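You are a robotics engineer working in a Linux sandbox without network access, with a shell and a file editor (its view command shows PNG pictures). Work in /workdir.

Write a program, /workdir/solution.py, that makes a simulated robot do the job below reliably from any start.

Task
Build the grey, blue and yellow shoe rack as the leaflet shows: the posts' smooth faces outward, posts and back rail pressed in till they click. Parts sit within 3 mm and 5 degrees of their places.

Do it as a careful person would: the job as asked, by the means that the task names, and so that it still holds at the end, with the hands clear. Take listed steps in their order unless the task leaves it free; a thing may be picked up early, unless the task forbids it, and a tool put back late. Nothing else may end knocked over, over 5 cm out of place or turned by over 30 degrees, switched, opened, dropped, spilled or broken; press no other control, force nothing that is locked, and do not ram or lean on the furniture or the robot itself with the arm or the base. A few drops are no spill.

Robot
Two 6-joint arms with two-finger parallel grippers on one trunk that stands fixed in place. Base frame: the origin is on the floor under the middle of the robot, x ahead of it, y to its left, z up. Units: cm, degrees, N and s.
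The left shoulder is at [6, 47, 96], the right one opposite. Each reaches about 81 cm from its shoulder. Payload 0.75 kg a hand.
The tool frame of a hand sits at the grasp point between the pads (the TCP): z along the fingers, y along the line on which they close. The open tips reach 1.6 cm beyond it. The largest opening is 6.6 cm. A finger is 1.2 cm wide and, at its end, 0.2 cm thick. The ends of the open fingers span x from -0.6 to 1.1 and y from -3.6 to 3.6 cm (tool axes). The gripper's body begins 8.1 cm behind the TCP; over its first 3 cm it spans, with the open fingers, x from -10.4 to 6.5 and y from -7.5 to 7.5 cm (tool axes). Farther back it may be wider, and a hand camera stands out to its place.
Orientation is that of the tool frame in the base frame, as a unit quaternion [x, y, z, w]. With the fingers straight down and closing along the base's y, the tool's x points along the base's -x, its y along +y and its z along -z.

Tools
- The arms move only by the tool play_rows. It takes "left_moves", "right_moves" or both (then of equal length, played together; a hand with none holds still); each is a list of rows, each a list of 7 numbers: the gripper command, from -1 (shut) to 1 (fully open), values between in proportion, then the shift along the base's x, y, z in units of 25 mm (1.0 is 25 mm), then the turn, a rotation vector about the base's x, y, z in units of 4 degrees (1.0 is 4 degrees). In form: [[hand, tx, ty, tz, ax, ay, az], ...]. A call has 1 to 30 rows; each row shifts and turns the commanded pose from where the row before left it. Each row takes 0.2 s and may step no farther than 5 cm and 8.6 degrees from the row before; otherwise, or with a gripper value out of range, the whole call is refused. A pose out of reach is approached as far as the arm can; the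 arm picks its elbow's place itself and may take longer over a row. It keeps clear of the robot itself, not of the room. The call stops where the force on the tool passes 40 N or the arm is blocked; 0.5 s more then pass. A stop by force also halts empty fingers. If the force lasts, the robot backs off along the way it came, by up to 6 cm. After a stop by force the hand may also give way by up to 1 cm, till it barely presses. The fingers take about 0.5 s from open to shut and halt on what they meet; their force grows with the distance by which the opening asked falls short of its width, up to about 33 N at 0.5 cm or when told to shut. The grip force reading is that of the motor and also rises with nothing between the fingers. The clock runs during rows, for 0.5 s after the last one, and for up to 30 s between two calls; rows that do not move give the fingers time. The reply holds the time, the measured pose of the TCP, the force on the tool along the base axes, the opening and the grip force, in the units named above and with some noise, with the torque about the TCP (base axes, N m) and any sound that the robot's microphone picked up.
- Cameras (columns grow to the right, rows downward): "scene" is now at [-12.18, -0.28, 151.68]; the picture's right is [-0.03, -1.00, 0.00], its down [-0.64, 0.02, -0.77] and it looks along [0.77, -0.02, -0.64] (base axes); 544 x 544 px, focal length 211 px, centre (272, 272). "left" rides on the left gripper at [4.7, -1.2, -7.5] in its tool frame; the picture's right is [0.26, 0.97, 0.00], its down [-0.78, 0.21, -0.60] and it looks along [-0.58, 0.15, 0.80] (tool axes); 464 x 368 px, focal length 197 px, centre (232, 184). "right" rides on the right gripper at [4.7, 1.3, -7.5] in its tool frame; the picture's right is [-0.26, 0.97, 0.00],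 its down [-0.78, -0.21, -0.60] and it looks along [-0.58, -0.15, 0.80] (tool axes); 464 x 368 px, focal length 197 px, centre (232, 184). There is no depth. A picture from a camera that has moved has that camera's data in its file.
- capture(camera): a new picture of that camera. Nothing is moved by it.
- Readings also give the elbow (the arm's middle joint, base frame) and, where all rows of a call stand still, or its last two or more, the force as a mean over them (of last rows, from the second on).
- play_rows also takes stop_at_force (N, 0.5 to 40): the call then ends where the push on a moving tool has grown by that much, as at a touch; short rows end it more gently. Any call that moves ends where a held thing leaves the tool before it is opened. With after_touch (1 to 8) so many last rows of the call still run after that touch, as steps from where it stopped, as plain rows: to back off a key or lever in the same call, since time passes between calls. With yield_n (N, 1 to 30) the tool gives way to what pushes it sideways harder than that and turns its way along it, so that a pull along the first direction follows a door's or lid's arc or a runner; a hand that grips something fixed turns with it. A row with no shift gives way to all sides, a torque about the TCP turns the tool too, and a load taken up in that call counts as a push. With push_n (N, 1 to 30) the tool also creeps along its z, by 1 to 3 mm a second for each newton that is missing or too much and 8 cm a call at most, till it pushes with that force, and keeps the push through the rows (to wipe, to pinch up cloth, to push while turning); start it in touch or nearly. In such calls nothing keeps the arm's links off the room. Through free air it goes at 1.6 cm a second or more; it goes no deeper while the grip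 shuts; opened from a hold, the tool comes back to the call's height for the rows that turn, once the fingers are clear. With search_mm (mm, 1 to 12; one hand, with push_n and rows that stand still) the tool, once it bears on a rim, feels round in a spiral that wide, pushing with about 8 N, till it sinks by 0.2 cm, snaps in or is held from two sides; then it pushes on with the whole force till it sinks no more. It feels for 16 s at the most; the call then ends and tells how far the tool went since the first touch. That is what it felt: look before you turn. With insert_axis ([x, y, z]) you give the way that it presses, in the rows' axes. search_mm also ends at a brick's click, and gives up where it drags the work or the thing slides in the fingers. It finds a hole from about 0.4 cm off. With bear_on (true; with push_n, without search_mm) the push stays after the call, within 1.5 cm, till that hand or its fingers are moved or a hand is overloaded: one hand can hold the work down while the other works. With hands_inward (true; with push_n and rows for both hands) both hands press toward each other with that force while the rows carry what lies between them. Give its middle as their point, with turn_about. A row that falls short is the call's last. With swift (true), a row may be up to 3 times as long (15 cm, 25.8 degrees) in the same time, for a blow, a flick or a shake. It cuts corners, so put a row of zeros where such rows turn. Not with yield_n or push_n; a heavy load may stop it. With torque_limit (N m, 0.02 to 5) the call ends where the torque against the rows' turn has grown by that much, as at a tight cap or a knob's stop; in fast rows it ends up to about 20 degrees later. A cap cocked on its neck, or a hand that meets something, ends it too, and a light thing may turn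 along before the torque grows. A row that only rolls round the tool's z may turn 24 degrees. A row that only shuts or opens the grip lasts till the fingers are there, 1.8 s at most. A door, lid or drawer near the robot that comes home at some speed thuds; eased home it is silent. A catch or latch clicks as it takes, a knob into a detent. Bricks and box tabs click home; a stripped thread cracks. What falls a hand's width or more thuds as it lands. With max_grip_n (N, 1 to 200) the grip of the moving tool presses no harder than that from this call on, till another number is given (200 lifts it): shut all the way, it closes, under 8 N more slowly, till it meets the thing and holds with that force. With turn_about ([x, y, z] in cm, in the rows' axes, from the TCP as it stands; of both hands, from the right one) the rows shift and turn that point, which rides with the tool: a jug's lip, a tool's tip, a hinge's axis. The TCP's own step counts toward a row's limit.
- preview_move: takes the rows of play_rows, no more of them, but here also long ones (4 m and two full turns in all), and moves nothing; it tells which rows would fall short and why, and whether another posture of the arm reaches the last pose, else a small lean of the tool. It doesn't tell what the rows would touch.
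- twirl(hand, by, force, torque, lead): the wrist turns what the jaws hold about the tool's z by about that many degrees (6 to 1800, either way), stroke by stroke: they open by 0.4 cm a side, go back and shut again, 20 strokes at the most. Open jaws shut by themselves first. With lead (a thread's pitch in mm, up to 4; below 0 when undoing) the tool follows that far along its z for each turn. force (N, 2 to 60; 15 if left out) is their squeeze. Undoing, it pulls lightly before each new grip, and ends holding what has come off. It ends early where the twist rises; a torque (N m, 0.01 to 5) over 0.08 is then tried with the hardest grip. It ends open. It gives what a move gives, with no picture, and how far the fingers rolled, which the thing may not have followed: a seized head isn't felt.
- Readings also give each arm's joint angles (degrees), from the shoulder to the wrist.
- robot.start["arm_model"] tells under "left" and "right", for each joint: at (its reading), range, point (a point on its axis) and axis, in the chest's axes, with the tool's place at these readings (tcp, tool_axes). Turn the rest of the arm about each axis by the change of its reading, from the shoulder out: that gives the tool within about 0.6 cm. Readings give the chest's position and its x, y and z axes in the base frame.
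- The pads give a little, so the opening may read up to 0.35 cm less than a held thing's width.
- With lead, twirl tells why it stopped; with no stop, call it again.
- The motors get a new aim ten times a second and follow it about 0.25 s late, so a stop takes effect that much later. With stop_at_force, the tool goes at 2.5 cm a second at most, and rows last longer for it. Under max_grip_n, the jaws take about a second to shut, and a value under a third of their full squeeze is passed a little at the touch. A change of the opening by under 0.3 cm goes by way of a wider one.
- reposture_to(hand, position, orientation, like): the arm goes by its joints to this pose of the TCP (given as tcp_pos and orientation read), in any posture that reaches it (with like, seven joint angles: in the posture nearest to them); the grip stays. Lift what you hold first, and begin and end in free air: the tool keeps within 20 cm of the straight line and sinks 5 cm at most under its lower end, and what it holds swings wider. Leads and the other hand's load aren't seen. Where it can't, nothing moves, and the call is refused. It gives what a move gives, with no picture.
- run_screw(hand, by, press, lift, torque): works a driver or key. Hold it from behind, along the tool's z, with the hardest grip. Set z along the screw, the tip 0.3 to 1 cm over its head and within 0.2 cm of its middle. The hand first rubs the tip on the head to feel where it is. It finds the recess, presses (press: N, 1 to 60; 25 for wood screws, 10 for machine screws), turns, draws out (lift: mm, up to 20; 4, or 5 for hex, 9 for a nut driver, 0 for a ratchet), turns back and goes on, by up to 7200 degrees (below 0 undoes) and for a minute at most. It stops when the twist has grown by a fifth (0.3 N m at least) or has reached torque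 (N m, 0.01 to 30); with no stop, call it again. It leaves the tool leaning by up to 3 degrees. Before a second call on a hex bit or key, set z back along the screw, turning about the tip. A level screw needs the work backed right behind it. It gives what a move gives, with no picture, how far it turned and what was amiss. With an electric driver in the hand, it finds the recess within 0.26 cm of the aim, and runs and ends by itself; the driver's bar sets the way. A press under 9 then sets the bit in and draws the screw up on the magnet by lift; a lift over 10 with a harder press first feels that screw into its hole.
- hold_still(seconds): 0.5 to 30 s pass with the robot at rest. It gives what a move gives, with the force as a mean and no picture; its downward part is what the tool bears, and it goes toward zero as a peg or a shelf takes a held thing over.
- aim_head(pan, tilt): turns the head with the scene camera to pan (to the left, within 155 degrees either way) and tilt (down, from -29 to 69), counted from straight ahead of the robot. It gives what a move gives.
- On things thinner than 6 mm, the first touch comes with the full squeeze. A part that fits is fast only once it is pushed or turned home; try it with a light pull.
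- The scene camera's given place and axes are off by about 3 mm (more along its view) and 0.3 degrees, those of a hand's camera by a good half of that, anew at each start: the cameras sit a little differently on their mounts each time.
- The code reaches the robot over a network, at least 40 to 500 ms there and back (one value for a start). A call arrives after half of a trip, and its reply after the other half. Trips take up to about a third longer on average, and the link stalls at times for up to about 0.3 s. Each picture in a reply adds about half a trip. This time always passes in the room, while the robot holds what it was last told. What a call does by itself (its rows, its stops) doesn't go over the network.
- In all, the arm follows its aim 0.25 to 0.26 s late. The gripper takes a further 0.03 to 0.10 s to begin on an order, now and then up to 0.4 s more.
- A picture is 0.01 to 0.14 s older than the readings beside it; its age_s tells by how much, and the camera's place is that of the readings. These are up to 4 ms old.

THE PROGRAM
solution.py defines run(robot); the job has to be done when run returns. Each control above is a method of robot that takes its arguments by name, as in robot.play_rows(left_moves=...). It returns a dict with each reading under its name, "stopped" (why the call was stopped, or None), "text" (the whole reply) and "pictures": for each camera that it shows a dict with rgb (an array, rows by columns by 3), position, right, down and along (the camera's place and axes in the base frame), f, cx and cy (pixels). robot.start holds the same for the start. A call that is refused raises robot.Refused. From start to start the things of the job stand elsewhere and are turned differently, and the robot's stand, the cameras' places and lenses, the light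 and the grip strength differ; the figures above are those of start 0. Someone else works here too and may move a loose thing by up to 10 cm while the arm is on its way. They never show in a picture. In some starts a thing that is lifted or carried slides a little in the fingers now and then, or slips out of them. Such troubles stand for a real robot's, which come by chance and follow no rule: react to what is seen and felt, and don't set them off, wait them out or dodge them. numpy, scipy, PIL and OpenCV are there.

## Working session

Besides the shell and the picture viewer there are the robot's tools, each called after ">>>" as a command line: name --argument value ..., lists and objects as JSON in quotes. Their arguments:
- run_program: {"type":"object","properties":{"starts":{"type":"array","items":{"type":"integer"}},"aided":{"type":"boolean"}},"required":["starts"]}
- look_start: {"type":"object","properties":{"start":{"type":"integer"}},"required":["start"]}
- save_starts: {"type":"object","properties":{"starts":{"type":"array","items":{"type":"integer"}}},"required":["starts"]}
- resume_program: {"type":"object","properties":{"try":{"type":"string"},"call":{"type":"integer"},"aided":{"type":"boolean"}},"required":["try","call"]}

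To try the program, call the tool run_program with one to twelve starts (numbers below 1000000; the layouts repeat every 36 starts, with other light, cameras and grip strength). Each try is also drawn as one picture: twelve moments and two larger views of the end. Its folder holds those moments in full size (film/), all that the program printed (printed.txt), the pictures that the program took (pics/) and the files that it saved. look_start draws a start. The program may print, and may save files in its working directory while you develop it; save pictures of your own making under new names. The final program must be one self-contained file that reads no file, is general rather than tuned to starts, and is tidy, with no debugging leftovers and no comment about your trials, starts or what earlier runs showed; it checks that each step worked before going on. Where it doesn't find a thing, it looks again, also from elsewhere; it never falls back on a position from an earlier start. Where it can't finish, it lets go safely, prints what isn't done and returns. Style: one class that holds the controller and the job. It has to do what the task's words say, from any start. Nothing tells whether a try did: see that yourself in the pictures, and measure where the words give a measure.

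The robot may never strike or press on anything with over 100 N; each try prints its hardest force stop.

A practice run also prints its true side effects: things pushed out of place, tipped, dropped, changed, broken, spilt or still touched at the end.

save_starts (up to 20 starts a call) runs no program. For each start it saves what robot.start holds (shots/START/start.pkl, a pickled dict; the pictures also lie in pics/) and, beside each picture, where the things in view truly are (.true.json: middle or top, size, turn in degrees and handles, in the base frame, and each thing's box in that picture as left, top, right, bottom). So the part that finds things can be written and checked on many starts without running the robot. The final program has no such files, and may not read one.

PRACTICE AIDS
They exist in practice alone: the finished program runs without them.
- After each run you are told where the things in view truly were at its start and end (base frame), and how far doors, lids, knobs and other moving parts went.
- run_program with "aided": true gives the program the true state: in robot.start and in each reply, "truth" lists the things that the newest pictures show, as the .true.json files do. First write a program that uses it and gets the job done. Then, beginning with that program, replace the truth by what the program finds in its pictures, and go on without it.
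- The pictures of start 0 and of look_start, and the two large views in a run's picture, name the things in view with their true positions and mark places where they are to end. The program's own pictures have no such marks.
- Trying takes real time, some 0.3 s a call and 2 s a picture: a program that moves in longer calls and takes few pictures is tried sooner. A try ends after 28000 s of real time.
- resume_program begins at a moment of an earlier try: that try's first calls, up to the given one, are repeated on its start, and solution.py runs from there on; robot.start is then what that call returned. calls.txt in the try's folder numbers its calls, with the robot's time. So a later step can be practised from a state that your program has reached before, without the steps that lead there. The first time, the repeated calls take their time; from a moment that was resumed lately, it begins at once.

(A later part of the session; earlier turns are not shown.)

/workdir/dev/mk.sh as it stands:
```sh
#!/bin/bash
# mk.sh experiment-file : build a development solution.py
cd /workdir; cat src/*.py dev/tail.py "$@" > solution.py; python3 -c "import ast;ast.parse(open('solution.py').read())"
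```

```bash
cd /workdir && cat src/j_find.py; cat dev/tail.py
```

```text
    # ------------------------------------------------------------ finding loose parts

    def top_shelf(self):
        return max((thing for thing in self.rack() if thing.kind == 'shelf'), key=lambda shelf: self.pose(shelf)[2, 3])

    def evidence(self, view, colour):
        """Per pixel, how much speaks for (to 1) or against (to -1) an unknown part of that colour."""
        kit = np.maximum.reduce([view.colours[name] for name in ('grey', 'blue', 'yellow')])
        value = 1.3 * view.colours[colour] + 0.7 * kit - 1
        (alike, unlike), shelf = np.zeros((2, *value.shape), np.uint8), self.top_shelf()
        for thing in self.things.values():
            if thing.known:
                (alike if thing.colour == colour else unlike)[silhouette(view, thing.shape, self.pose(thing)) > 0] = 1
        value[cv2.dilate(alike, np.ones((5, 5))) > 0] = 0
        # Against its own colour, on the table or on a shelf, a part shows only by its shading.
        shade = cv2.GaussianBlur(view.image[..., 1], (0, 0), 1) + 0.02
        contrast = lambda level: cv2.dilate(ramp(np.abs(shade / level - 1), 0.04, 0.09), np.ones((3, 3)))
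        odd = lambda level: 1.6 * contrast(level) * view.colours[colour] - 0.6
        if colour == 'grey':
            level = cv2.medianBlur((240 * cv2.dilate(shade, np.ones((9, 9)))).astype(np.uint8), 41) / np.float32(240)
            bare = (cv2.dilate(alike, np.ones((5, 5))) == 0) & (cv2.erode(unlike, np.ones((3, 3))) == 0)
            value[bare] = np.minimum(value, odd(np.maximum(level - 0.04, shade)))[bare]
            value = np.minimum(value, 1 - cv2.dilate(view.colours['blue'], np.ones((5, 5))))
        if colour == shelf.colour:
            top = silhouette(view, mesh([block(-11.6, 11.6, -11.8, 11.8, -0.1, 0)]), self.pose(shelf))
            for thing in self.things.values():
                if thing.known and thing.colour == colour and thing is not shelf:
                    top &= 1 - cv2.dilate(silhouette(view, thing.shape, self.pose(thing)), np.ones((5, 5)))
            top = cv2.erode(top, np.ones((3, 3))) * view.free > 0
            if top.any():
                value[top] = odd(np.median(shade[top]))[top]
        return cv2.dilate(value, np.ones((2, 2) if view.eye.parent is None else (3, 3))) * view.free

    def unexplained(self, views, thing, shunned):
        """Lines above the table along which something of a thing's colour lies that isn't known, the surest first."""
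        self.renew(views)
        height = max(17, int(self.pose(self.top_shelf())[2, 3] - TABLE) + 6)
        grid = np.mgrid[-27:42, -84:48, 0:height].transpose(1, 2, 3, 0)
        points, volume = apply(self.board.T, grid.reshape(-1, 3)), np.full(grid.shape[:3], -0.5)
        values = []
        for view in views:
            X = apply(inv(view.T), points)
            uv = pixels(view, X).reshape(len(grid), -1, 2)
            value = lookup(self.evidence(view, thing.colour), uv) * inside(view, uv, 1)
            values.append(value.reshape(-1) * (X[:, 2] > 5))
        some = np.flatnonzero((sum(np.maximum(value, 0) for value in values) > 0.8) & (points[:, 0] > 22))
        if len(some):
            taken = joined([self.keep_out(), *shunned, *self.solids(SIDES).values()])
            some = some[clearance(points[some, None], 0, taken, 1) > -0.4]
        some = some[np.argsort(-sum(value[some] for value in values))[:4000]]
        if not len(some):
            return []
        values = np.array([value[some] * in_sight(view, points[some]) for view, value in zip(views, values)])
        volume.flat[some] = np.maximum((values + np.minimum(values, 0)).sum(0) / (np.abs(values).sum(0) + 1), -0.5)
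        volume, lines = gaussian_filter(volume, 0.5), []
        for slopes in ((0, 12), (30, 50), (72, 85)):
            middle, way, score = best_line(volume, KINDS[thing.kind].length, slopes, self.rng)
            across = unit(np.cross(way, np.cross(EZ + 0.01 * EX, way)))
            lines.append((score, self.board.T @ frame(grid[0, 0, 0] + middle,
                                                      np.column_stack([across, np.cross(way, across), way]))))
        lines.sort(key=lambda line: -line[0])
        self.log('lines', *['%.2f' % line[0] for line in lines])
        return [spine for score, spine in lines if score > max(0.25, 0.7 * lines[0][0])]

    def clearest(self, views, thing, T, count):
        """The views that show most of a thing at a pose."""
        points = apply(T, thing.shape.V[::7])
        merits = [in_sight(view, points, [thing.name]).mean() ** 2 / max(norm(view.T[:3, 3] - points.mean(0)), 22)
                  for view in views]
        return [views[k] for k in np.argsort(merits)[::-1][:count]]

    def turned_fits(self, views, thing, spines, flips=(0, 180), rolls=range(0, 360, 45)):
        """Fits of a long part that lies along the z axis of a spine, flipped and rolled by these angles. Best first."""
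        back, fits = inv(KINDS[thing.kind].spine), []
        views = self.clearest(views, thing, spines[0] @ back, 4)
        along = lambda T, cov: np.kron(np.eye(2), T[:3, :3]) @ cov @ np.kron(np.eye(2), T[:3, :3].T)
        for spine in spines:
            poses = [spine @ frame(rotation=rot((flip, 0, 0)) @ rot((0, 0, roll))) @ back for flip in flips
                     for roll in rolls]
            fits += [self.fit(views[:3], thing, T, along(spine, spread((1.0, 0.7, 1.0), (5, 6, 14)))) for T in poses]
        for count, size in ((8, 0.5), (6, 0.25)):
            fits, cov = sorted(fits, key=lambda fit: -fit.support)[:count], size ** 2 * spread(1, (7, 7, 20))
            fits = [self.fit(views, thing, fit.T, along(fit.T @ inv(back), cov)) for fit in fits]
        for fit in fits:
            ribs, weight = sum(ribs_agree(s.view, thing, s.T) for s in fit.sights) if thing.kind != 'rail' else (0, 0)
            fit.merit = fit.support + 0.1 * ribs / max(weight, 0.3) - 0.5 * (1 - ramp(fit.painted, 0.1, 0.5))
        distinct = []
        for fit in sorted(fits, key=lambda fit: -fit.merit):
            if all(norm(gap(fit.T, better.T)[1]) > 25 for better in distinct):
                distinct.append(fit)
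        return distinct

    def view_near(self, spot, near):
        """A picture of a spot by an empty hand, the nearer one if it can."""
        for hand in sorted(SIDES, key=lambda hand: norm(shoulder(hand) - spot)):
            if not self.arms[hand].held:
                try:
                    if abs(spot[1] - self.arms[other(hand)].T[1, 3]) < 30:
                        self.park(other(hand))
                    return [self.view_of(hand, spot, near)]
                except Trouble:
                    continue
        return []

    def find_shelf(self, shelf, views):
        """Find a loose shelf: near where it was, in its holder, on the posts, or lying or leaning anywhere."""
        spot, patch = self.centre(shelf), lambda view, z: biggest_patch(view, shelf.colour, z, (15, -90), (95, 80))
        for _ in range(3):
            with suppress(Trouble):
                spot = patch(views[-1], TABLE + 6)
            views += self.view_near(spot, 36)
        self.renew(views)
        poses = [self.pose(shelf), self.board.T @ HOLDERS[shelf.name],
                 frame((0, 0, POST + THICK + 1)) @ self.pose(self.top_shelf())]
        for view, tilt in product((views[0], views[-1]), (0, 22, 45, 70)):
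            with suppress(Trouble):
                middle = patch(view, TABLE + 4 + 11 * np.sin(np.radians(tilt)))
                poses += [frame(middle, rot((0, 0, yaw)) @ rot((tilt, 0, 0)))
                          for yaw in (range(0, 360, 30) if tilt else range(0, 90, 15))]
        for size in (2.5, 1.5, 0.6):
            fits = sorted((self.fit(views, shelf, T, spread(size, 4 * size)) for T in poses),
                          key=lambda fit: -fit.support)
            poses = [fit.T for fit in fits[:6]]
        best = self.oriented(views, shelf, poses[0])
        self.log('shelf', *['%.2f' % fit.support for fit in (*fits[:3], best)], best.T[:3, 3], tilt_of(best.T), yaw_of(best.T))
        if best.support < 0.55:
            raise Trouble(f'the {shelf.name} is not to be found')
        self.rest(shelf, best.T, spread(0.3, 1.5))
        shelf.face = -1

    def find(self, thing, views):
        """Find a loose post or rail by its colour, and fit it to close pictures. Adds the pictures to the views."""
        last, shunned, tried = self.centre(thing), [], []
        grid = [apply(self.board.T, (x, y, 2)) for x in (-12, 4, 20) for y in (-54, -34, -16, 4, 26)]
        spots = [last, last] + sorted(grid, key=lambda spot: norm(spot - last))
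        while spots and len(tried) < 10:
            spines = self.unexplained(views, thing, shunned) if len(views) > 1 else []
            if not spines:
                self.log('nothing', thing.name)
                views += self.view_near(spots.pop(0), 26)
                continue
            spot = spines[0][:3, 3]
            before = sum(norm(spot - earlier) < 5 for earlier in tried)
            tried.append(spot)
            views += self.view_near(spot, 20) + self.view_near(spot, 20)
            spines = [spine for spine in self.unexplained(views, thing, shunned) if norm(spine[:3, 3] - spot) < 9]
            if not spines:
                self.log('vanished', thing.name, spot)
                continue
            best, *rivals = self.turned_fits(views, thing, spines)
            self.log('found', thing.name, apply(inv(self.board.T), spot), *['%.2f/%.2f/%.1f' % (f.support, f.merit, f.painted) for f in [best, *rivals[:2]]])
            unrivalled = all(best.merit - fit.merit > 0.07 - 0.035 * before for fit in rivals)
            if unrivalled and min(best.support, best.merit) > 0.66 - 0.04 * before:
                self.rest(thing, best.T, spread(0.25, 2.5))
                return
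            if before >= 2:
                shunned.append(boxes((-3, 3, -3, 3, -8, 8), spines[0]))
        raise Trouble(f'the {thing.name} is not to be found')


# ================================================================ development aids
import pickle, time, os, traceback
np.set_printoptions(precision=2, suppress=True, linewidth=170)
cv2.setNumThreads(1)
import sys, types
sys.modules['recmod'] = types.ModuleType('recmod'); sys.modules['recmod'].Rec = Rec; Rec.__module__ = 'recmod'
CENTRE = {'corner post': (-2.0, 0, 6.49), 'rail': (0, -1.85, 1.53), 'side post': (-0.38, 0, 6.49), 'shelf': (0, 0, -0.85)}
DOWN = np.diag([-1., 1, -1])


class Recorder:
    cap = 950
    def __init__(s, robot):
        s.robot, s.start, s.calls, s.Refused = robot, robot.start, [], robot.Refused
        s.truth = {}; s.alltruth = []; s.note(robot.start)
    def note(s, r):
        if r.get('truth'):
            s.truth = r['truth']
            for t in s.truth:
                if 'centre' in t and not any(t['name'] == u['name'] and norm(np.subtract(t['centre'], u['centre'])) < .3 for u in s.alltruth): s.alltruth.append(t)
    def __getattr__(s, name):
        def call(**k):
            if len(s.calls) >= s.cap: raise KeyError('too many calls')
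            r = getattr(s.robot, name)(**k); s.note(r)
            s.calls.append((name, k, {a: ({c: {x: y for x, y in p.items() if x != 'rgb'} for c, p in b.items()} if a == 'pictures' else b) for a, b in r.items()}))
            return r
        return call


def extra(reply):
    return ' | '.join(l for l in reply['text'].split('\n') if not l.startswith(('left_', 'right_', 'chest', 'head pan', 'time_s', 'left joints', 'right joints')))


def draw(v, items, sc=1, gam=0.8):
    im = (255 * (v.rgb[:, :, ::-1] / 255.) ** gam).astype(np.uint8)
    im[v.free < 0.5] //= 2
    im = cv2.resize(im, None, fx=sc, fy=sc, interpolation=cv2.INTER_CUBIC)
    for body, T, col in items:
        s = outline(v, body, T, 3 / sc); X, uv, n, _ = placed(v, T, s, np.zeros(3))
        p = np.round((uv[s.kind != 1] + 0.5) * sc - 0.5).astype(int); im[p[:, 1], p[:, 0]] = col
    return im


class Dev(ShoeRackJob):
    pics = deep = True
    def __init__(s, robot):
        s.seen = []; s.t0 = time.process_time(); s.view_items = None
        s.states = {}; s.n0 = 0
        if s.resume:
            s.robot, s.rng = Recorder(robot), np.random.default_rng(1); s.n0 = s.resume[1]
            st = pickle.load(open('/workdir/runs/%s/log.pkl' % s.resume[0], 'rb'))['states']; s.load(st[s.n0] if s.n0 in st else st[-s.n0 - 1][2]); s.reply = robot.start
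        else: super().__init__(Recorder(robot))
    resume = None
    def state(s):
        keep = {k: v for k, v in vars(s).items() if k not in ('robot', 'rng', 'seen', 't0', 'view_items', 'states', 'n0', 'reply', 'log')}
        heavy = [(n, {k: vars(n).pop(k) for k in ('shape', 'solid', 'picture') if k in vars(n)}) for n in s.nodes]
        out = pickle.dumps(keep)
        for n, h in heavy: vars(n).update(h)
        return out
    def load(s, state):
        vars(s).update(pickle.loads(state))
        for t in s.things.values():
            t.shape, t.solid = KINDS[t.kind].shape, KINDS[t.kind].solid
            vars(t).setdefault('blame', 0.0); vars(t).setdefault('misses', 0); vars(t).setdefault('suspect', False); vars(t).setdefault('face', 0.0)
        for a in s.arms.values(): vars(a).setdefault('pressed', False)
    def mark(s, *a):
        s.states[s.n()] = s.state(); s.log('MARK', *a)
    def n(s): return len(s.robot.calls) + s.n0
    def sight(s, view, things, *a, **k):
        out = super().sight(view, things, *a, **k)
        arm = view.eye.parent
        s.seen.append(dict(n=s.n(), cam=view.eye.name.split()[0], T=view.T, post=s.pose(view.eye), mount=view.eye.mount, grey=view.eye.grey,
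                           arms={h: (a.q, a.side, a.width, a.held and a.held.name) for h, a in s.arms.items()},
                           sights=[dict(name=x.body.name, T=x.T, expected=x.expected, pivot=x.pivot, info=x.info, pull=x.pull, support=x.support, count=x.count, holes=x.holes) for x in out]))
        if s.pics:
            items = [(x.body, x.T, (0, 0, 255) if x.support >= .55 else (255, 0, 255)) for x in out]
            s.view_items = items + (s.view_items[1] if s.view_items and s.view_items[0] is view else []); im = draw(view, s.view_items); s.view_items = (view, s.view_items)
            os.makedirs('dbg', exist_ok=True); cv2.imwrite('dbg/%03d.jpg' % s.n(), im, [cv2.IMWRITE_JPEG_QUALITY, 92])
        return out
    def log(s, *a):
        with open('notes.txt', 'a') as f: print('[%d]' % s.n(), *a, file=f)
    def look(s, camera, *things):
        if s.deep: s.states[-s.n() - 1] = (camera, [t.name for t in things], s.state())
        out = super().look(camera, *things)
        s.log('look', camera, *['%s n%d s%.2f %sd%s' % (x.body.name, x.count, x.support, ''.join('(%d %.2f) ' % (y.count, y.support) for y in ys), twist_to(x.expected, x.T, x.pivot).round(1).tolist()) for x, *ys in out])
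        s.monitor()
        return out
    def monitor(s):
        tr = [t for t in s.robot.truth if 'centre' in t]; b = [t for t in tr if t['name'] == 'rack parts board']
        if not b: return
        off = np.r_[s.board.T[:2, 3] - b[0]['centre'][:2], s.board.T[2, 3] - 74.9]; last = vars(Dev).get('last') or {}; Dev.last = last
        mine = [(th, apply(s.pose(th), CENTRE[th.kind]) - off) for th in s.things.values() if th.kind != 'board']
        for t in tr:
            nm = t['name'].replace('back ', '').replace('rack ', ''); c = [(norm(c - t['centre']), th, c) for th, c in mine if th.name.startswith(nm)]
            if not c: continue
            e, th, c = min(c, key=lambda x: x[0])
            if abs(e - last.get(th.name, 0)) > 1.2: last[th.name] = e; s.log('TRUTH', th.name, 'known' if th.known else 'lost', s.holder(th), 'off', (t['centre'] - c).round(1), 'tilt', t.get('tilt'))
    def verdict(s):
        tr = {}
        for name, k, r in s.robot.calls[-12:]:
            for t in r.get('truth') or []:
                if 'centre' in t: tr[t['name'], tuple(np.round(np.array(t['centre']) / 4))] = t
        g = [t for t in tr.values() if t['name'] == 'grey rack shelf']
        if not g: return
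        B = upright(*g[0]['centre'], g[0]['yaw']) @ frame((0, 0, THICK / 2)); out = {}
        for th in s.things.values():
            if th.fitted and th is not s.base:
                z = {'grey': 0, 'blue': 1, 'yellow': 2}[th.colour] * (POST + THICK)
                site = frame() if th.kind == 'shelf' else min([corner_site(1), corner_site(-1), side_site(1), side_site(-1), frame((0, DEEP, 0))], key=lambda T: norm(T[:3, 3] - th.T[:3, 3]))
                c = apply(B @ frame((0, 0, z)) @ site, CENTRE[th.kind]); ts = [t for t in tr.values() if th.name.startswith(t['name'].replace('back ', '').replace('rack ', '')) and norm(c - t['centre']) < 5]
                out[th.name] = (norm(c - ts[-1]['centre']), ts[-1].get('tilt'), abs(wrap(ts[-1]['yaw'] - g[0]['yaw'] - yaw_of(site) + 45 * ('corner' in th.name)))) if ts else (9, 9, 9)
        worst = np.max(list(out.values()), 0); s.log('VERDICT', len(out), worst, 'OK' if len(out) == 11 and np.all(worst < (0.4, 3, 4.5)) else 'BAD %s' % out)
    def play(s, moves, **o):
        try: return super().play(moves, **o)
        finally:
            if extra(s.reply) or s.reply['stopped']: s.log('SHORT' if 'out of reach' in s.reply['text'] else 'play', *moves, len(list(moves.values())[0]), o, extra(s.reply).replace('out of reach, approached as far as the arm can', '')[:220])
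    def take(s, thing, step):
        g = grips_of(thing.kind); T = s.pose(thing) @ step.tool
        s.log('take', step.hand, thing.name, g.T[step.grip][:3, 3].round(1), g.T[step.grip][:3, 2].round(1), g.width[step.grip], 'at', T[:3, 3].round(), T[:3, 2].round(1))
        try: super().take(thing, step)
        finally: s.log('  width', s.arms[step.hand].width)
    def mount(s, parts, *a): s.mark('mount', parts[0].name); s.dump(True); super().mount(parts, *a)
    def lay_shelf(s, shelf, *a): s.mark('lay', shelf.name); super().lay_shelf(shelf, *a)
    def place_base(s): s.mark('base'); super().place_base()
    def set_aside(s, t): s.mark('aside', t.name); super().set_aside(t)
    def press_in(s, part, *a): s.mark('press', part.name); super().press_in(part, *a)
    def travel(s, hand, T, *a):
        try: super().travel(hand, T, *a)
        except Trouble as e:
            if 'no way' in str(e):
                arm = s.arms[hand]; sol = s.solids([hand, arm.held and arm.held.name]); sol['keep'] = s.keep_out(); sol['table'] = boxes([(25, 120, -110, 110, 0, s.unseen)]); sol['body'] = boxes([(-40, 22, -62, 62, 0, 84), (-40, -4, -18, 18, 84, 165)])
                for q in (arm.q, joints_for(hand, T)):
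                    r = {n: room_for(hand, q[None], s.riders(hand), so)[0] for n, so in sol.items()}; s.log('   noway', links(hand, q).T[:3, 3].round(), q.round(), {n: round(float(v), 1) for n, v in r.items() if v < 2.5})
            raise
    def survey(s): super().survey(); s.errors()
    def recover(s): s.mark('recover'); super().recover()
    def snap(s, camera):
        v = super().snap(camera)
        if s.pics: os.makedirs('dbg', exist_ok=True); cv2.imwrite('dbg/%03d.png' % s.n(), v.rgb[:, :, ::-1].astype(np.uint8))
        return v
    def dump(s, quiet=False):
        pickle.dump(dict(calls=s.robot.calls, seen=s.seen, states=s.states, n0=s.n0, things={n: s.pose(t) for n, t in s.things.items()}), open('log.pkl', 'wb'))
        quiet or print('cpu %.0f s, %d calls, time %.0f' % (time.process_time() - s.t0, s.n(), s.reply['time_s']))
    def errors(s):
        tr = s.robot.alltruth; b = [t for t in tr if t['name'] == 'rack parts board']
        if not b: return
        off = np.r_[s.board.T[:2, 3] - b[0]['centre'][:2], s.board.T[2, 3] - 74.9]
        for th in s.things.values():
            if th.kind in ('corner post', 'rail') and th.known and norm(th.T[:3, 3] - HOLDERS[th.name][:3, 3]) > .5:
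                c = apply(s.pose(th), {'corner post': (-2.0, 0, 6.49), 'rail': (0, -1.85, 1.53)}[th.kind]) - off
                t = min([t for t in tr if t['name'].replace('back ', '') in th.name], key=lambda t: norm(c - t['centre']))
                s.log('ERR', th.name, '%.1f tilt %.0f/%d yaw %.0f/%d' % (norm(c - t['centre']), tilt_of(s.pose(th)), t['tilt'], yaw_of(s.pose(th)), t['yaw']))
    def keep(s, views, name='views.pkl'):
        out = [dict(rgb=v.rgb.astype(np.uint8), free=v.free > .5, eye=v.eye.name.split()[0], **{k: getattr(v, k) for k in ('T', 'f', 'centre', 'size', 'screens', 'on_board', 'doubt')}) for v in views]
        pickle.dump(dict(views=out, state=s.state(), truth=s.robot.alltruth), open(name, 'wb'))


def run(robot):
    job = Exp(robot)
    try:
        job.go()
    except Exception:
        job.log(traceback.format_exc()[-1500:]); print(traceback.format_exc().split('\n')[-2])
    job.dump()
```

```bash
cd /workdir && cat src/k_base.py
```

```text
    # ------------------------------------------------------------ placing the grey shelf

    def base_course(self):
        """Poses by way of which the grey shelf gets to where both arms can build on it; none if it is there already."""
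        now, on_board = self.pose(self.base), self.board.T
        home = on_board @ upright(-4, np.clip(-on_board[1, 3], -3, 3), THICK, 90)
        turn, course = gap(now, home)[1], [now]
        if norm(turn) > 11:
            # Only midway between the holders do its corners pass them.
            pivot = apply(on_board, (-4 - np.clip(on_board[0, 3] - 49, 0, 4), 0.3, THICK))
            centred = frame(pivot, now[:3, :3])
            course += [centred] * int(np.any(np.abs(pivot - now[:3, 3]) > (2.5, 1.3, 1)))
            course += [moved(centred, turn=turn * k) for k in np.linspace(0, 1, int(norm(turn) / 15) + 2)[1:]]
        return course[1:] + [home] * int(norm(gap(course[-1], home)[0]) > 2)

    def in_the_way(self):
        """The loose parts that the grey shelf would meet on its course, or that the rack would make hard to get at."""
        poses = [self.pose(self.base), *self.base_course()]
        slabs = [carried(between(A, B, k), self.base.solid) for A, B in zip(poses, poses[1:]) for k in (0, 0.3, 0.7, 1)]
        found = []
        for thing in self.loose_parts():
            if norm(gap(inv(self.board.T) @ self.pose(thing), HOLDERS[thing.name])[0]) > 1.5:
                spheres = beads(carried(self.pose(thing), thing.solid))
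                room = lambda solid: clearance(spheres[None, :, :3], spheres[:, 3], solid, 6)[0]
                met = slabs and room(joined(slabs)) < 1.2
                shut_in = thing.colour != 'grey' and room(carried(poses[-1], self.base.solid)) < 5
                if met or shut_in or self.holder(thing):
                    found.append(thing)
        return sorted(found, key=lambda thing: not self.holder(thing))

    def set_aside(self, thing):
        """Lay a loose part down on the bare table beyond the board's right end, where it is easy to take again."""
        count, spine, spheres = 1500, KINDS[thing.kind].spine[:3, :3], beads(thing.solid, 0.55)
        faces = spin(2, 180 * self.rng.integers(2, size=count) + (90 if thing.kind == 'rail' else 0))
        resting = spin(2, self.rng.uniform(0, 360, count)) @ rot((0, 90, 0)) @ faces
        # It may be let go a little askew, and settles by itself.
        askew = self.rng.normal(size=(count, 2))
        spots = apply(self.board.T, self.rng.uniform((-8, -74, 0), (16, -52, 0), (count, 3)))
        resting, poses = (frame(spots, R @ spine.T) @ frame(-thing.middle)
                          for R in (resting, resting @ spin(2, 20 * askew[:, 0]) @ spin(0, 8 * askew[:, 1])))
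        for T in (resting, poses):
            T[:, 2, 3] += TABLE - apply(T, thing.shape.V)[..., 2].min(1)
        others = joined(self.solids([thing.name, *SIDES]).values())
        free = np.flatnonzero(clearance(apply(poses, spheres[:, :3]), spheres[:, 3], others, 5) > 4.5)
        hand = self.fetch(thing, [[frame(1.5 * EZ) @ T] for T in resting[free[:16]]])
        tools, riders = poses[free] @ inv(thing.T), self.riders(hand)
        rise = TABLE - (apply(tools, riders[:, :3])[..., 2] - riders[:, 3]).min(1)
        tools[:, 2, 3] += np.clip(rise, 0, 1.5)
        cost = self.tool_costs(hand, thing, [frame(0.5 * EZ), frame(4 * EZ)], tools,
                               np.full(len(free), grips_of(thing.kind).width[thing.grip]))
        cost += norm(askew[free]) + rise
        cost = {k: cost[k] + self.pick_costs(hand, thing, 0, resting[free[k]])[0].min() for k in np.argsort(cost)[:20]}
        k = min(cost, key=cost.get)
        if not np.isfinite(cost[k]):
            raise Trouble(f'there is no spot for the {thing.name}')
        self.travel(hand, frame(4 * EZ) @ tools[k])
        self.approach(hand, frame(0.3 * EZ) @ tools[k], 10, 0.5)
        self.rest(thing, resting[free[k]], spread(0.5, 6))
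        self.let_go(hand)
        self.confirm(hand, thing)

    def fingertips(self, hand, count=400, lean=45):
        """Random poses of the shut hand, tips down and its lowest point at the origin; and its spheres in each."""
        R = Rotation.from_rotvec(self.rng.uniform(-lean, lean, (count, 3)) * (1, 1, 0), degrees=True).as_matrix()
        R, spheres = R @ DOWNWARD @ spin(2, self.rng.uniform(0, 360, count)), hand_spheres(hand, 0.0)
        points, radii = apply(frame(rotation=R), spheres[:, :3]), spheres[:, 3]
        lowest = (points[..., 2] - radii).argmin(1)
        tips = points[np.arange(count), lowest] - np.outer(radii[lowest], EZ)
        points = points - tips[:, None]
        keep = (points[..., 2] - radii)[:, spheres[:, 2] < -3].min(1) > 1.8
        return frame(-tips, R)[keep], points[keep], radii

    def drag(self, thing, points, shifts, force=4):
        """Press the shut fingertips on one of some points on top of a resting thing, and draw it along by the first
        of the shifts that can be made."""
        T = self.pose(thing)
        for (count, lean, give), shift in product(((400, 45, 0), (4000, 70, 0.5)), shifts):
            way, choices = [frame(step) @ T for step in (3 * EZ, 0.4 * EZ, shift + 0.4 * EZ, shift + 3 * EZ)], []
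            for hand in (hand for hand in SIDES if not self.arms[hand].held):
                tools = (frame(np.array(points)[:, None]) @ self.fingertips(hand, count, lean)[0]).reshape(-1, 4, 4)
                cost = self.tool_costs(hand, thing, way, inv(T) @ tools, np.full(len(tools), -OPENING), give)
                cost += 3 * (1 + tools[:, 2, 2])
                cost += 0.15 * norm(np.cross(backed(tools, -1.6)[:, :3, 3] - self.centre(thing), unit(shift)))
                choices.append((cost.min(), hand, inv(T) @ tools[cost.argmin()]))
            cost, hand, tool = min(choices, key=lambda choice: choice[0])
            if np.isfinite(cost):
                break
        else:
            raise Trouble(f'the {thing.name} lies where no hand can move it')
        self.log('drag', hand, thing.name, shift, (T @ tool)[:3, 2])
        self.park(other(hand))
        self.shape_hand(hand, 0)
        self.travel(hand, frame(3 * EZ) @ T @ tool)
        self.confirm(hand, thing)
        self.approach(hand, frame(0.3 * EZ) @ self.pose(thing) @ tool, 12, 0.7)
        self.push(hand, self.arms[hand].T, force, 1)
        start = self.arms[hand].T
        self.push(hand, moved(start, shift), force, 0.6)
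        gone = gap(start, self.arms[hand].T)[0] * (0.85, 0.85, 0)
        self.rest(thing, moved(self.pose(thing), gone), spread(0.03, 0.03))
        self.lift(hand, 6)
        self.unsettle(thing, 3)
        self.confirm(hand, thing)
        self.log('dragged', *gap(T, self.pose(thing)))

    def coax(self, thing):
        """Drag a part that can't be gripped where it lies toward where it can."""
        T, spheres = self.pose(thing), beads(thing.solid, 0.38)
        points, solid = apply(T, spheres[:, :3]), self.obstacles([thing.name, *SIDES])
        room = lambda shift: clearance((points + shift + 0.4 * EZ)[None], spheres[:, 3], solid)[0]
        shifts = [length * rot((0, 0, angle)) @ EX for length in (4, 8, 12) for angle in range(0, 360, 30)]
        least = min(room(0), 0.2) - 0.15
        shifts = [shift for shift in shifts if all(room(k * shift) > least for k in (0.2, 0.4, 0.7, 1))]
        costs = [min(self.pick_costs(hand, thing, 1, frame(shift) @ T)[0].min() for hand in SIDES) + norm(shift) / 6
                 for shift in shifts]
        tops = [points[np.argmax(points[:, 2] - 3 * norm((points - spot)[:, :2]))] + 0.38 * EZ
                for spot in apply(T @ KINDS[thing.kind].spine, np.outer((-5, -2.5, 0, 2.5, 5), EZ))]
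        self.drag(thing, tops, [shifts[k] for k in np.argsort(costs) if np.isfinite(costs[k])])

    def bearings(self, poses, edge, offsets):
        """For each hand, tool poses by which the shut fingertips come to bear on opposite edges of the grey shelf,
        go with it through the poses and leave it; None if the arms can't."""
        options = {}
        for hand, k, along in zip(SIDES, (edge, edge + 2), offsets):
            side, (tools, points, radii) = upright(0, 0, 0, 90 * k), self.fingertips(hand)
            above = np.maximum(points[..., 2] + 0.55 - THICK, 0)
            out = np.where(above < radii, np.sqrt(np.abs(radii ** 2 - above ** 2)) - points[..., 0], -np.inf).max(1)
            places = np.outer((DEEP if k % 2 else WIDE) + out - 0.45, EX) + (0, along, 0.55 - THICK)
            tools = side @ frame(places) @ tools
            beside = lambda pose, rise: pose @ frame(1.5 * side[:3, 0] + rise * EZ)
            way = [beside(poses[0], 4), beside(poses[0], 0), *poses, beside(poses[-1], 0), beside(poses[-1], 4)]
            cost = self.tool_costs(hand, self.base, way, tools, np.full(len(tools), -OPENING))
            cost += 3 * (1 + tools[:, 2, 2])
            options[hand] = [np.array(way) @ tools[i] for i in np.argsort(cost)[:8] if np.isfinite(cost[i])]
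            if not options[hand]:
                return None
        for i, k in sorted(np.ndindex(len(options['left']), len(options['right'])), key=sum):
            left, right = options['left'][i], options['right'][k]
            if all(room_for('left', joints_for('left', A[None]), hand_spheres('left', 0.0),
                            whole_arm('right', B, 0.0))[0] > 2 for A, B in zip(left, right)):
                return {'left': left, 'right': right}
        return None

    def turn_base(self, ends):
        """Turn the grey shelf between the fingertips of both hands, to the first of the poses that they can reach."""
        now = self.pose(self.base)
        for end in ends:
            shift, turn = gap(now, end)
            poses = [moved(now, shift * min(3 * k, 1), turn * k) for k in np.linspace(0, 1, 7)]
            offsets = np.sign(turn[2]) * np.array([(6.5, 6.5), (3.5, 3.5), (9, 9), (0, 9), (9, 0)])
            ways = next(filter(None, (self.bearings(poses, edge, pair) for pair in offsets for edge in range(4))), None)
            if ways:
                break
        else:
            raise Trouble('the grey shelf cannot be taken between the hands')
        self.log('shove', shift, turn[2], {hand: (way[2][:3, 3], way[2][:3, 2]) for hand, way in ways.items()})
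        self.park('right')
        for hand, way in ways.items():
            self.shape_hand(hand, 0)
            self.travel(hand, way[0])
        for hand in ways:
            self.confirm(hand, self.base)
        if norm(gap(now, self.pose(self.base))[0]) > 1.5:
            return
        ways = {hand: self.pose(self.base) @ inv(now) @ way for hand, way in ways.items()}
        for hand, way in ways.items():
            self.settle(hand, way[0], tries=1)
            self.approach(hand, way[1], 12, 1)
            self.settle(hand, way[1], 0.2, 1)
        counts, rows = [3] + [int(norm(turn) / 18) + 1] * 6 + [2, 3], {}
        for hand, way in ways.items():
            path = [between(A, B, (k + 1) / count) for A, B, count in zip(way[1:], way[2:], counts)
                    for k in range(count)]
            rows[hand] = self.rows_along(hand, joints_for(hand, np.array(path)))
        longest = max(map(len, rows.values()))
        stopped = self.play({hand: some + some[-1:] * (longest - len(some)) for hand, some in rows.items()})
        self.rest(self.base, between(now, end, 0.5 if stopped else 1),
                  spread((1.2, 1.2, 0.03), (0.03, 0.03, 15 if stopped else 6)))
        self.confirm('scene', self.base)
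        self.unsettle(self.base, 1)
        self.confirm('left', self.base)
        self.log('shoved', *gap(end, self.pose(self.base)), stopped)

    def place_base(self):
        """Clear the way for the grey shelf, and slide and turn it to where the rack can be built."""
        for thing in self.in_the_way():
            if self.holder(thing) or self.can_pick(thing, 3, self.pose(thing)):
                self.set_aside(thing)
        for _ in range(14):
            now, course = self.pose(self.base), self.base_course()
            if not course:
                self.base.fitted = True
                return
            shift, turn = gap(now, course[0])
            if norm(turn) < 1 or len(course) == 1 and norm(shift) > 2:
                self.drag(self.base, [now[:3, 3] + k * unit(shift) * (1, 1, 0) for k in (0, 4)],
                          [k * shift * (1, 1, 0) for k in (1, 0.5)])
            else:
                self.turn_base([pose for pose in course[4::-1] if norm(gap(course[0], pose)[0]) < 0.1])
        raise Trouble('the grey shelf does not get to its place')

    # ------------------------------------------------------------ the job as a whole

    def inspect(self, part):
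        """Find out how a part sits in the fingers: it may have slid, swung between the pads, or rolled."""
        arm, unsure = part.parent, part.face < 0
        rolls = range(0, 360, 45) if abs(arm.width - part.width) > 0.5 else (-30, 0, 30)
        part.known, part.width = True, arm.width
        views = [self.view_of(other(arm.name), self.centre(part), 23) for _ in range(3)]
        views.append(self.anchor(self.snap(arm.name)))
        poses = [moved(self.pose(part), turn=swing * arm.T[:3, 1], about=arm.T[:3, 3]) for swing in range(-60, 61, 15)]
        if part.kind == 'shelf':
            best = max((self.fit(views, part, T, spread(1.5, 6)) for T in poses), key=lambda fit: fit.support)
            best = self.oriented(views, part, best.T) if unsure else best
        else:
            spines = [T @ KINDS[part.kind].spine for T in [self.pose(part), *poses]]
            best = self.turned_fits(views, part, spines, (0,), rolls)[0]
        self.log('inspect', best.support, *gap(self.pose(part), best.T))
        if best.support > 0.5:
            self.hold_at(part, inv(arm.T) @ best.T)
            part.face -= unsure and part.kind == 'shelf' and best.holes[1] < 20

    def recover(self):
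        """After a mishap get the hands clear, and find again whatever was lost."""
        for hand, arm in self.arms.items():
            solid = self.obstacles([hand, arm.held and arm.held.name])
            if room_for(hand, arm.q[None], self.riders(hand), solid)[0] < 1.5:
                if arm.held:
                    self.lift(hand, 3)
                else:
                    self.let_go(hand)
        for hand, arm in self.arms.items():
            if not arm.held:
                self.park(hand)
        self.follow_board(self.snap('scene'))
        self.unsettle(self.base, 1)
        self.unsettle(self.board, 1)
        if not self.base.known:
            self.find_base(self.snap('scene'))
        for thing in self.things.values():
            if not thing.known and self.holder(thing):
                self.inspect(thing)
            elif not thing.known:
                self.unseen = TABLE + (26 if thing.kind == 'shelf' else 12)
                try:
                    (self.find_shelf if thing.kind == 'shelf' else self.find)(thing, [self.anchor(self.snap('scene'))])
                finally:
                    self.unseen = TABLE

    def persist(self, step, done, recover=True):
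        """Take a step till it is done, recovering from what goes wrong on the way."""
        mishaps, shaken = 0, False
        while shaken or not done():
            try:
                if shaken:
                    self.recover()
                    shaken = False
                else:
                    step()
            except (Trouble, self.robot.Refused) as trouble:
                self.log('TROUBLE', trouble)
                mishaps, shaken = mishaps + 1, recover
                if mishaps >= 10:
                    raise Trouble(str(trouble)) from trouble

    def build(self):
        """Build the rack in the leaflet's order."""
        self.persist(self.place_base, lambda: self.base.fitted)
        below = self.base
        for colour, above in (('grey', 'blue shelf'), ('blue', 'yellow shelf')):
            for kind, site in (('corner post', corner_site), ('side post', side_site)):
                posts = [self.things[f'{colour} {kind} {k}'] for k in (1, 2)]
                self.persist(lambda: self.mount(posts, [site(1), site(-1)], below),
                             lambda: all(post.fitted for post in posts))
            shelf = self.things[above]
            self.persist(lambda: self.lay_shelf(shelf, below), lambda: shelf.fitted)
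            below = shelf
        rail = self.things['yellow rail']
        self.persist(lambda: self.mount([rail], [frame((0, DEEP, 0))], below), lambda: rail.fitted)

    def review(self):
        """Look at the finished rack from both sides. Gives the parts that aren't seen to be in their places."""
        parts = self.rack()
        points, seen = np.array([self.centre(part) for part in parts]), set()
        self.stand_clear()
        for near, hand in product((34, 48), SIDES):
            with suppress(Trouble, self.robot.Refused):
                before = unit(points.mean(0) - self.arms[hand].T[:3, 3])
                self.travel(hand, self.viewpoint(hand, points, [], near, 0.7 * before, steep=0.25))
                seen |= {s.body for s, *_ in self.look(hand, *parts) if s.count >= 15 and s.support >= 0.5}
        return [part.name for part in parts if part not in seen]

    def stand_clear(self):
        """Put down whatever is still held, and take the hands away."""
        for hand, arm in self.arms.items():
            for step in (lambda: arm.held and arm.held.kind != 'shelf' and self.set_aside(arm.held),
                         lambda: arm.held and self.lower(hand), lambda: self.park(hand)):
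                with suppress(Trouble, self.robot.Refused):
                    step()

    def lower(self, hand):
        """Lower what a hand holds onto whatever is below it, and let go."""
        arm = self.arms[hand]
        part, spheres, solid = arm.held, self.riders(hand), self.obstacles([hand, arm.held.name])
        drops = np.arange(0, 60, 0.5)
        room = room_for(hand, joints_for(hand, frame(np.outer(-drops, EZ)) @ arm.T), spheres, solid)
        self.approach(hand, moved(arm.T, -drops[np.argmax(room < 0.1)] * EZ), 10)
        self.attach(part, self.board)
        self.let_go(hand)

    def work(self):
        """Do the job, or as much of it as can be done."""
        try:
            self.persist(self.survey, lambda: self.unseen == TABLE, recover=False)
            self.build()
        except Trouble as trouble:
            left = [thing.name for thing in self.things.values() if not thing.fitted and thing is not self.board]
            print(f'Not finished, since {trouble}. Not in place: {", ".join(left)}.')
        else:
            unsure = self.review()
            print(f'The rack is built, but these are not seen in place: {", ".join(unsure)}.' if unsure
                  else 'The rack is built.')
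        self.stand_clear()
```

```bash
cd /workdir && dev/mk.sh dev/x14.py && tail -3 solution.py | cut -c1-120 && ls runs | tail -5; df -h /workdir | tail -1; cat dev/x12.py dev/final.py dev/dry2.sh
```

```text
            t = [t for t in s.robot.truth if t['name'] == shelf.colour + ' rack shelf']
            s.log('RESULT', s.centre(shelf), round(tilt_of(s.pose(shelf))), round(yaw_of(s.pose(shelf))), [(u['centre'],
        s.persist(step, lambda: s.done)
044_start1037
044_start1039
044_start1040
044_start1041
044_start1042
/dev/vda        252G  8.7G   73G  11% /
class Exp(Dev):
    def go(s):
        if s.resume: s.recover()
        s.work(); s.verdict()
import glob, re, ast, sys
src = ''.join(open(f).read() for f in sorted(glob.glob('/workdir/src/*.py')))
src = ''.join(l for l in src.splitlines(True) if not re.match(r'\s*self\.log\(', l) and not l.rstrip().endswith('# dev'))
head = '''"""Build the grey, blue and yellow shoe rack with two arms.

The cameras are fitted to models of the kit's parts, and a Kalman filter joins what they show with the arms'
readings. The robot finds every part, turns the grey shelf so that both arms reach it, and then builds upward:
four posts, a shelf, four posts, a shelf, and the back rail. A post or rail is passed from hand to hand till it
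is held right, watched by the other hand's camera, and pressed in till its click is heard. Every step is checked;
a part that has slipped or been moved is looked for again. Units are cm, degrees and N, in the base frame.
"""
'''
tail = '''

def run(robot):
    ShoeRackJob(robot).work()
'''
out = head + src.rstrip('\n') + '\n' + tail
ast.parse(out)
assert 'self.log' not in out
open(sys.argv[1] if len(sys.argv) > 1 else '/workdir/solution.py', 'w').write(out)
print(len(out.splitlines()), 'lines; longest', max(map(len, out.splitlines())))
#!/bin/bash
cd /workdir; (timeout 500 python3 dev/dry.py "NS=($1,); exec(open('/tmp/d.py').read())" > /tmp/o1 2>&1 &  timeout 500 python3 dev/dry.py "NS=($2,); exec(open('/tmp/d.py').read())" > /tmp/o2 2>&1; wait); cat /tmp/o1 /tmp/o2 | cut -c1-200
```

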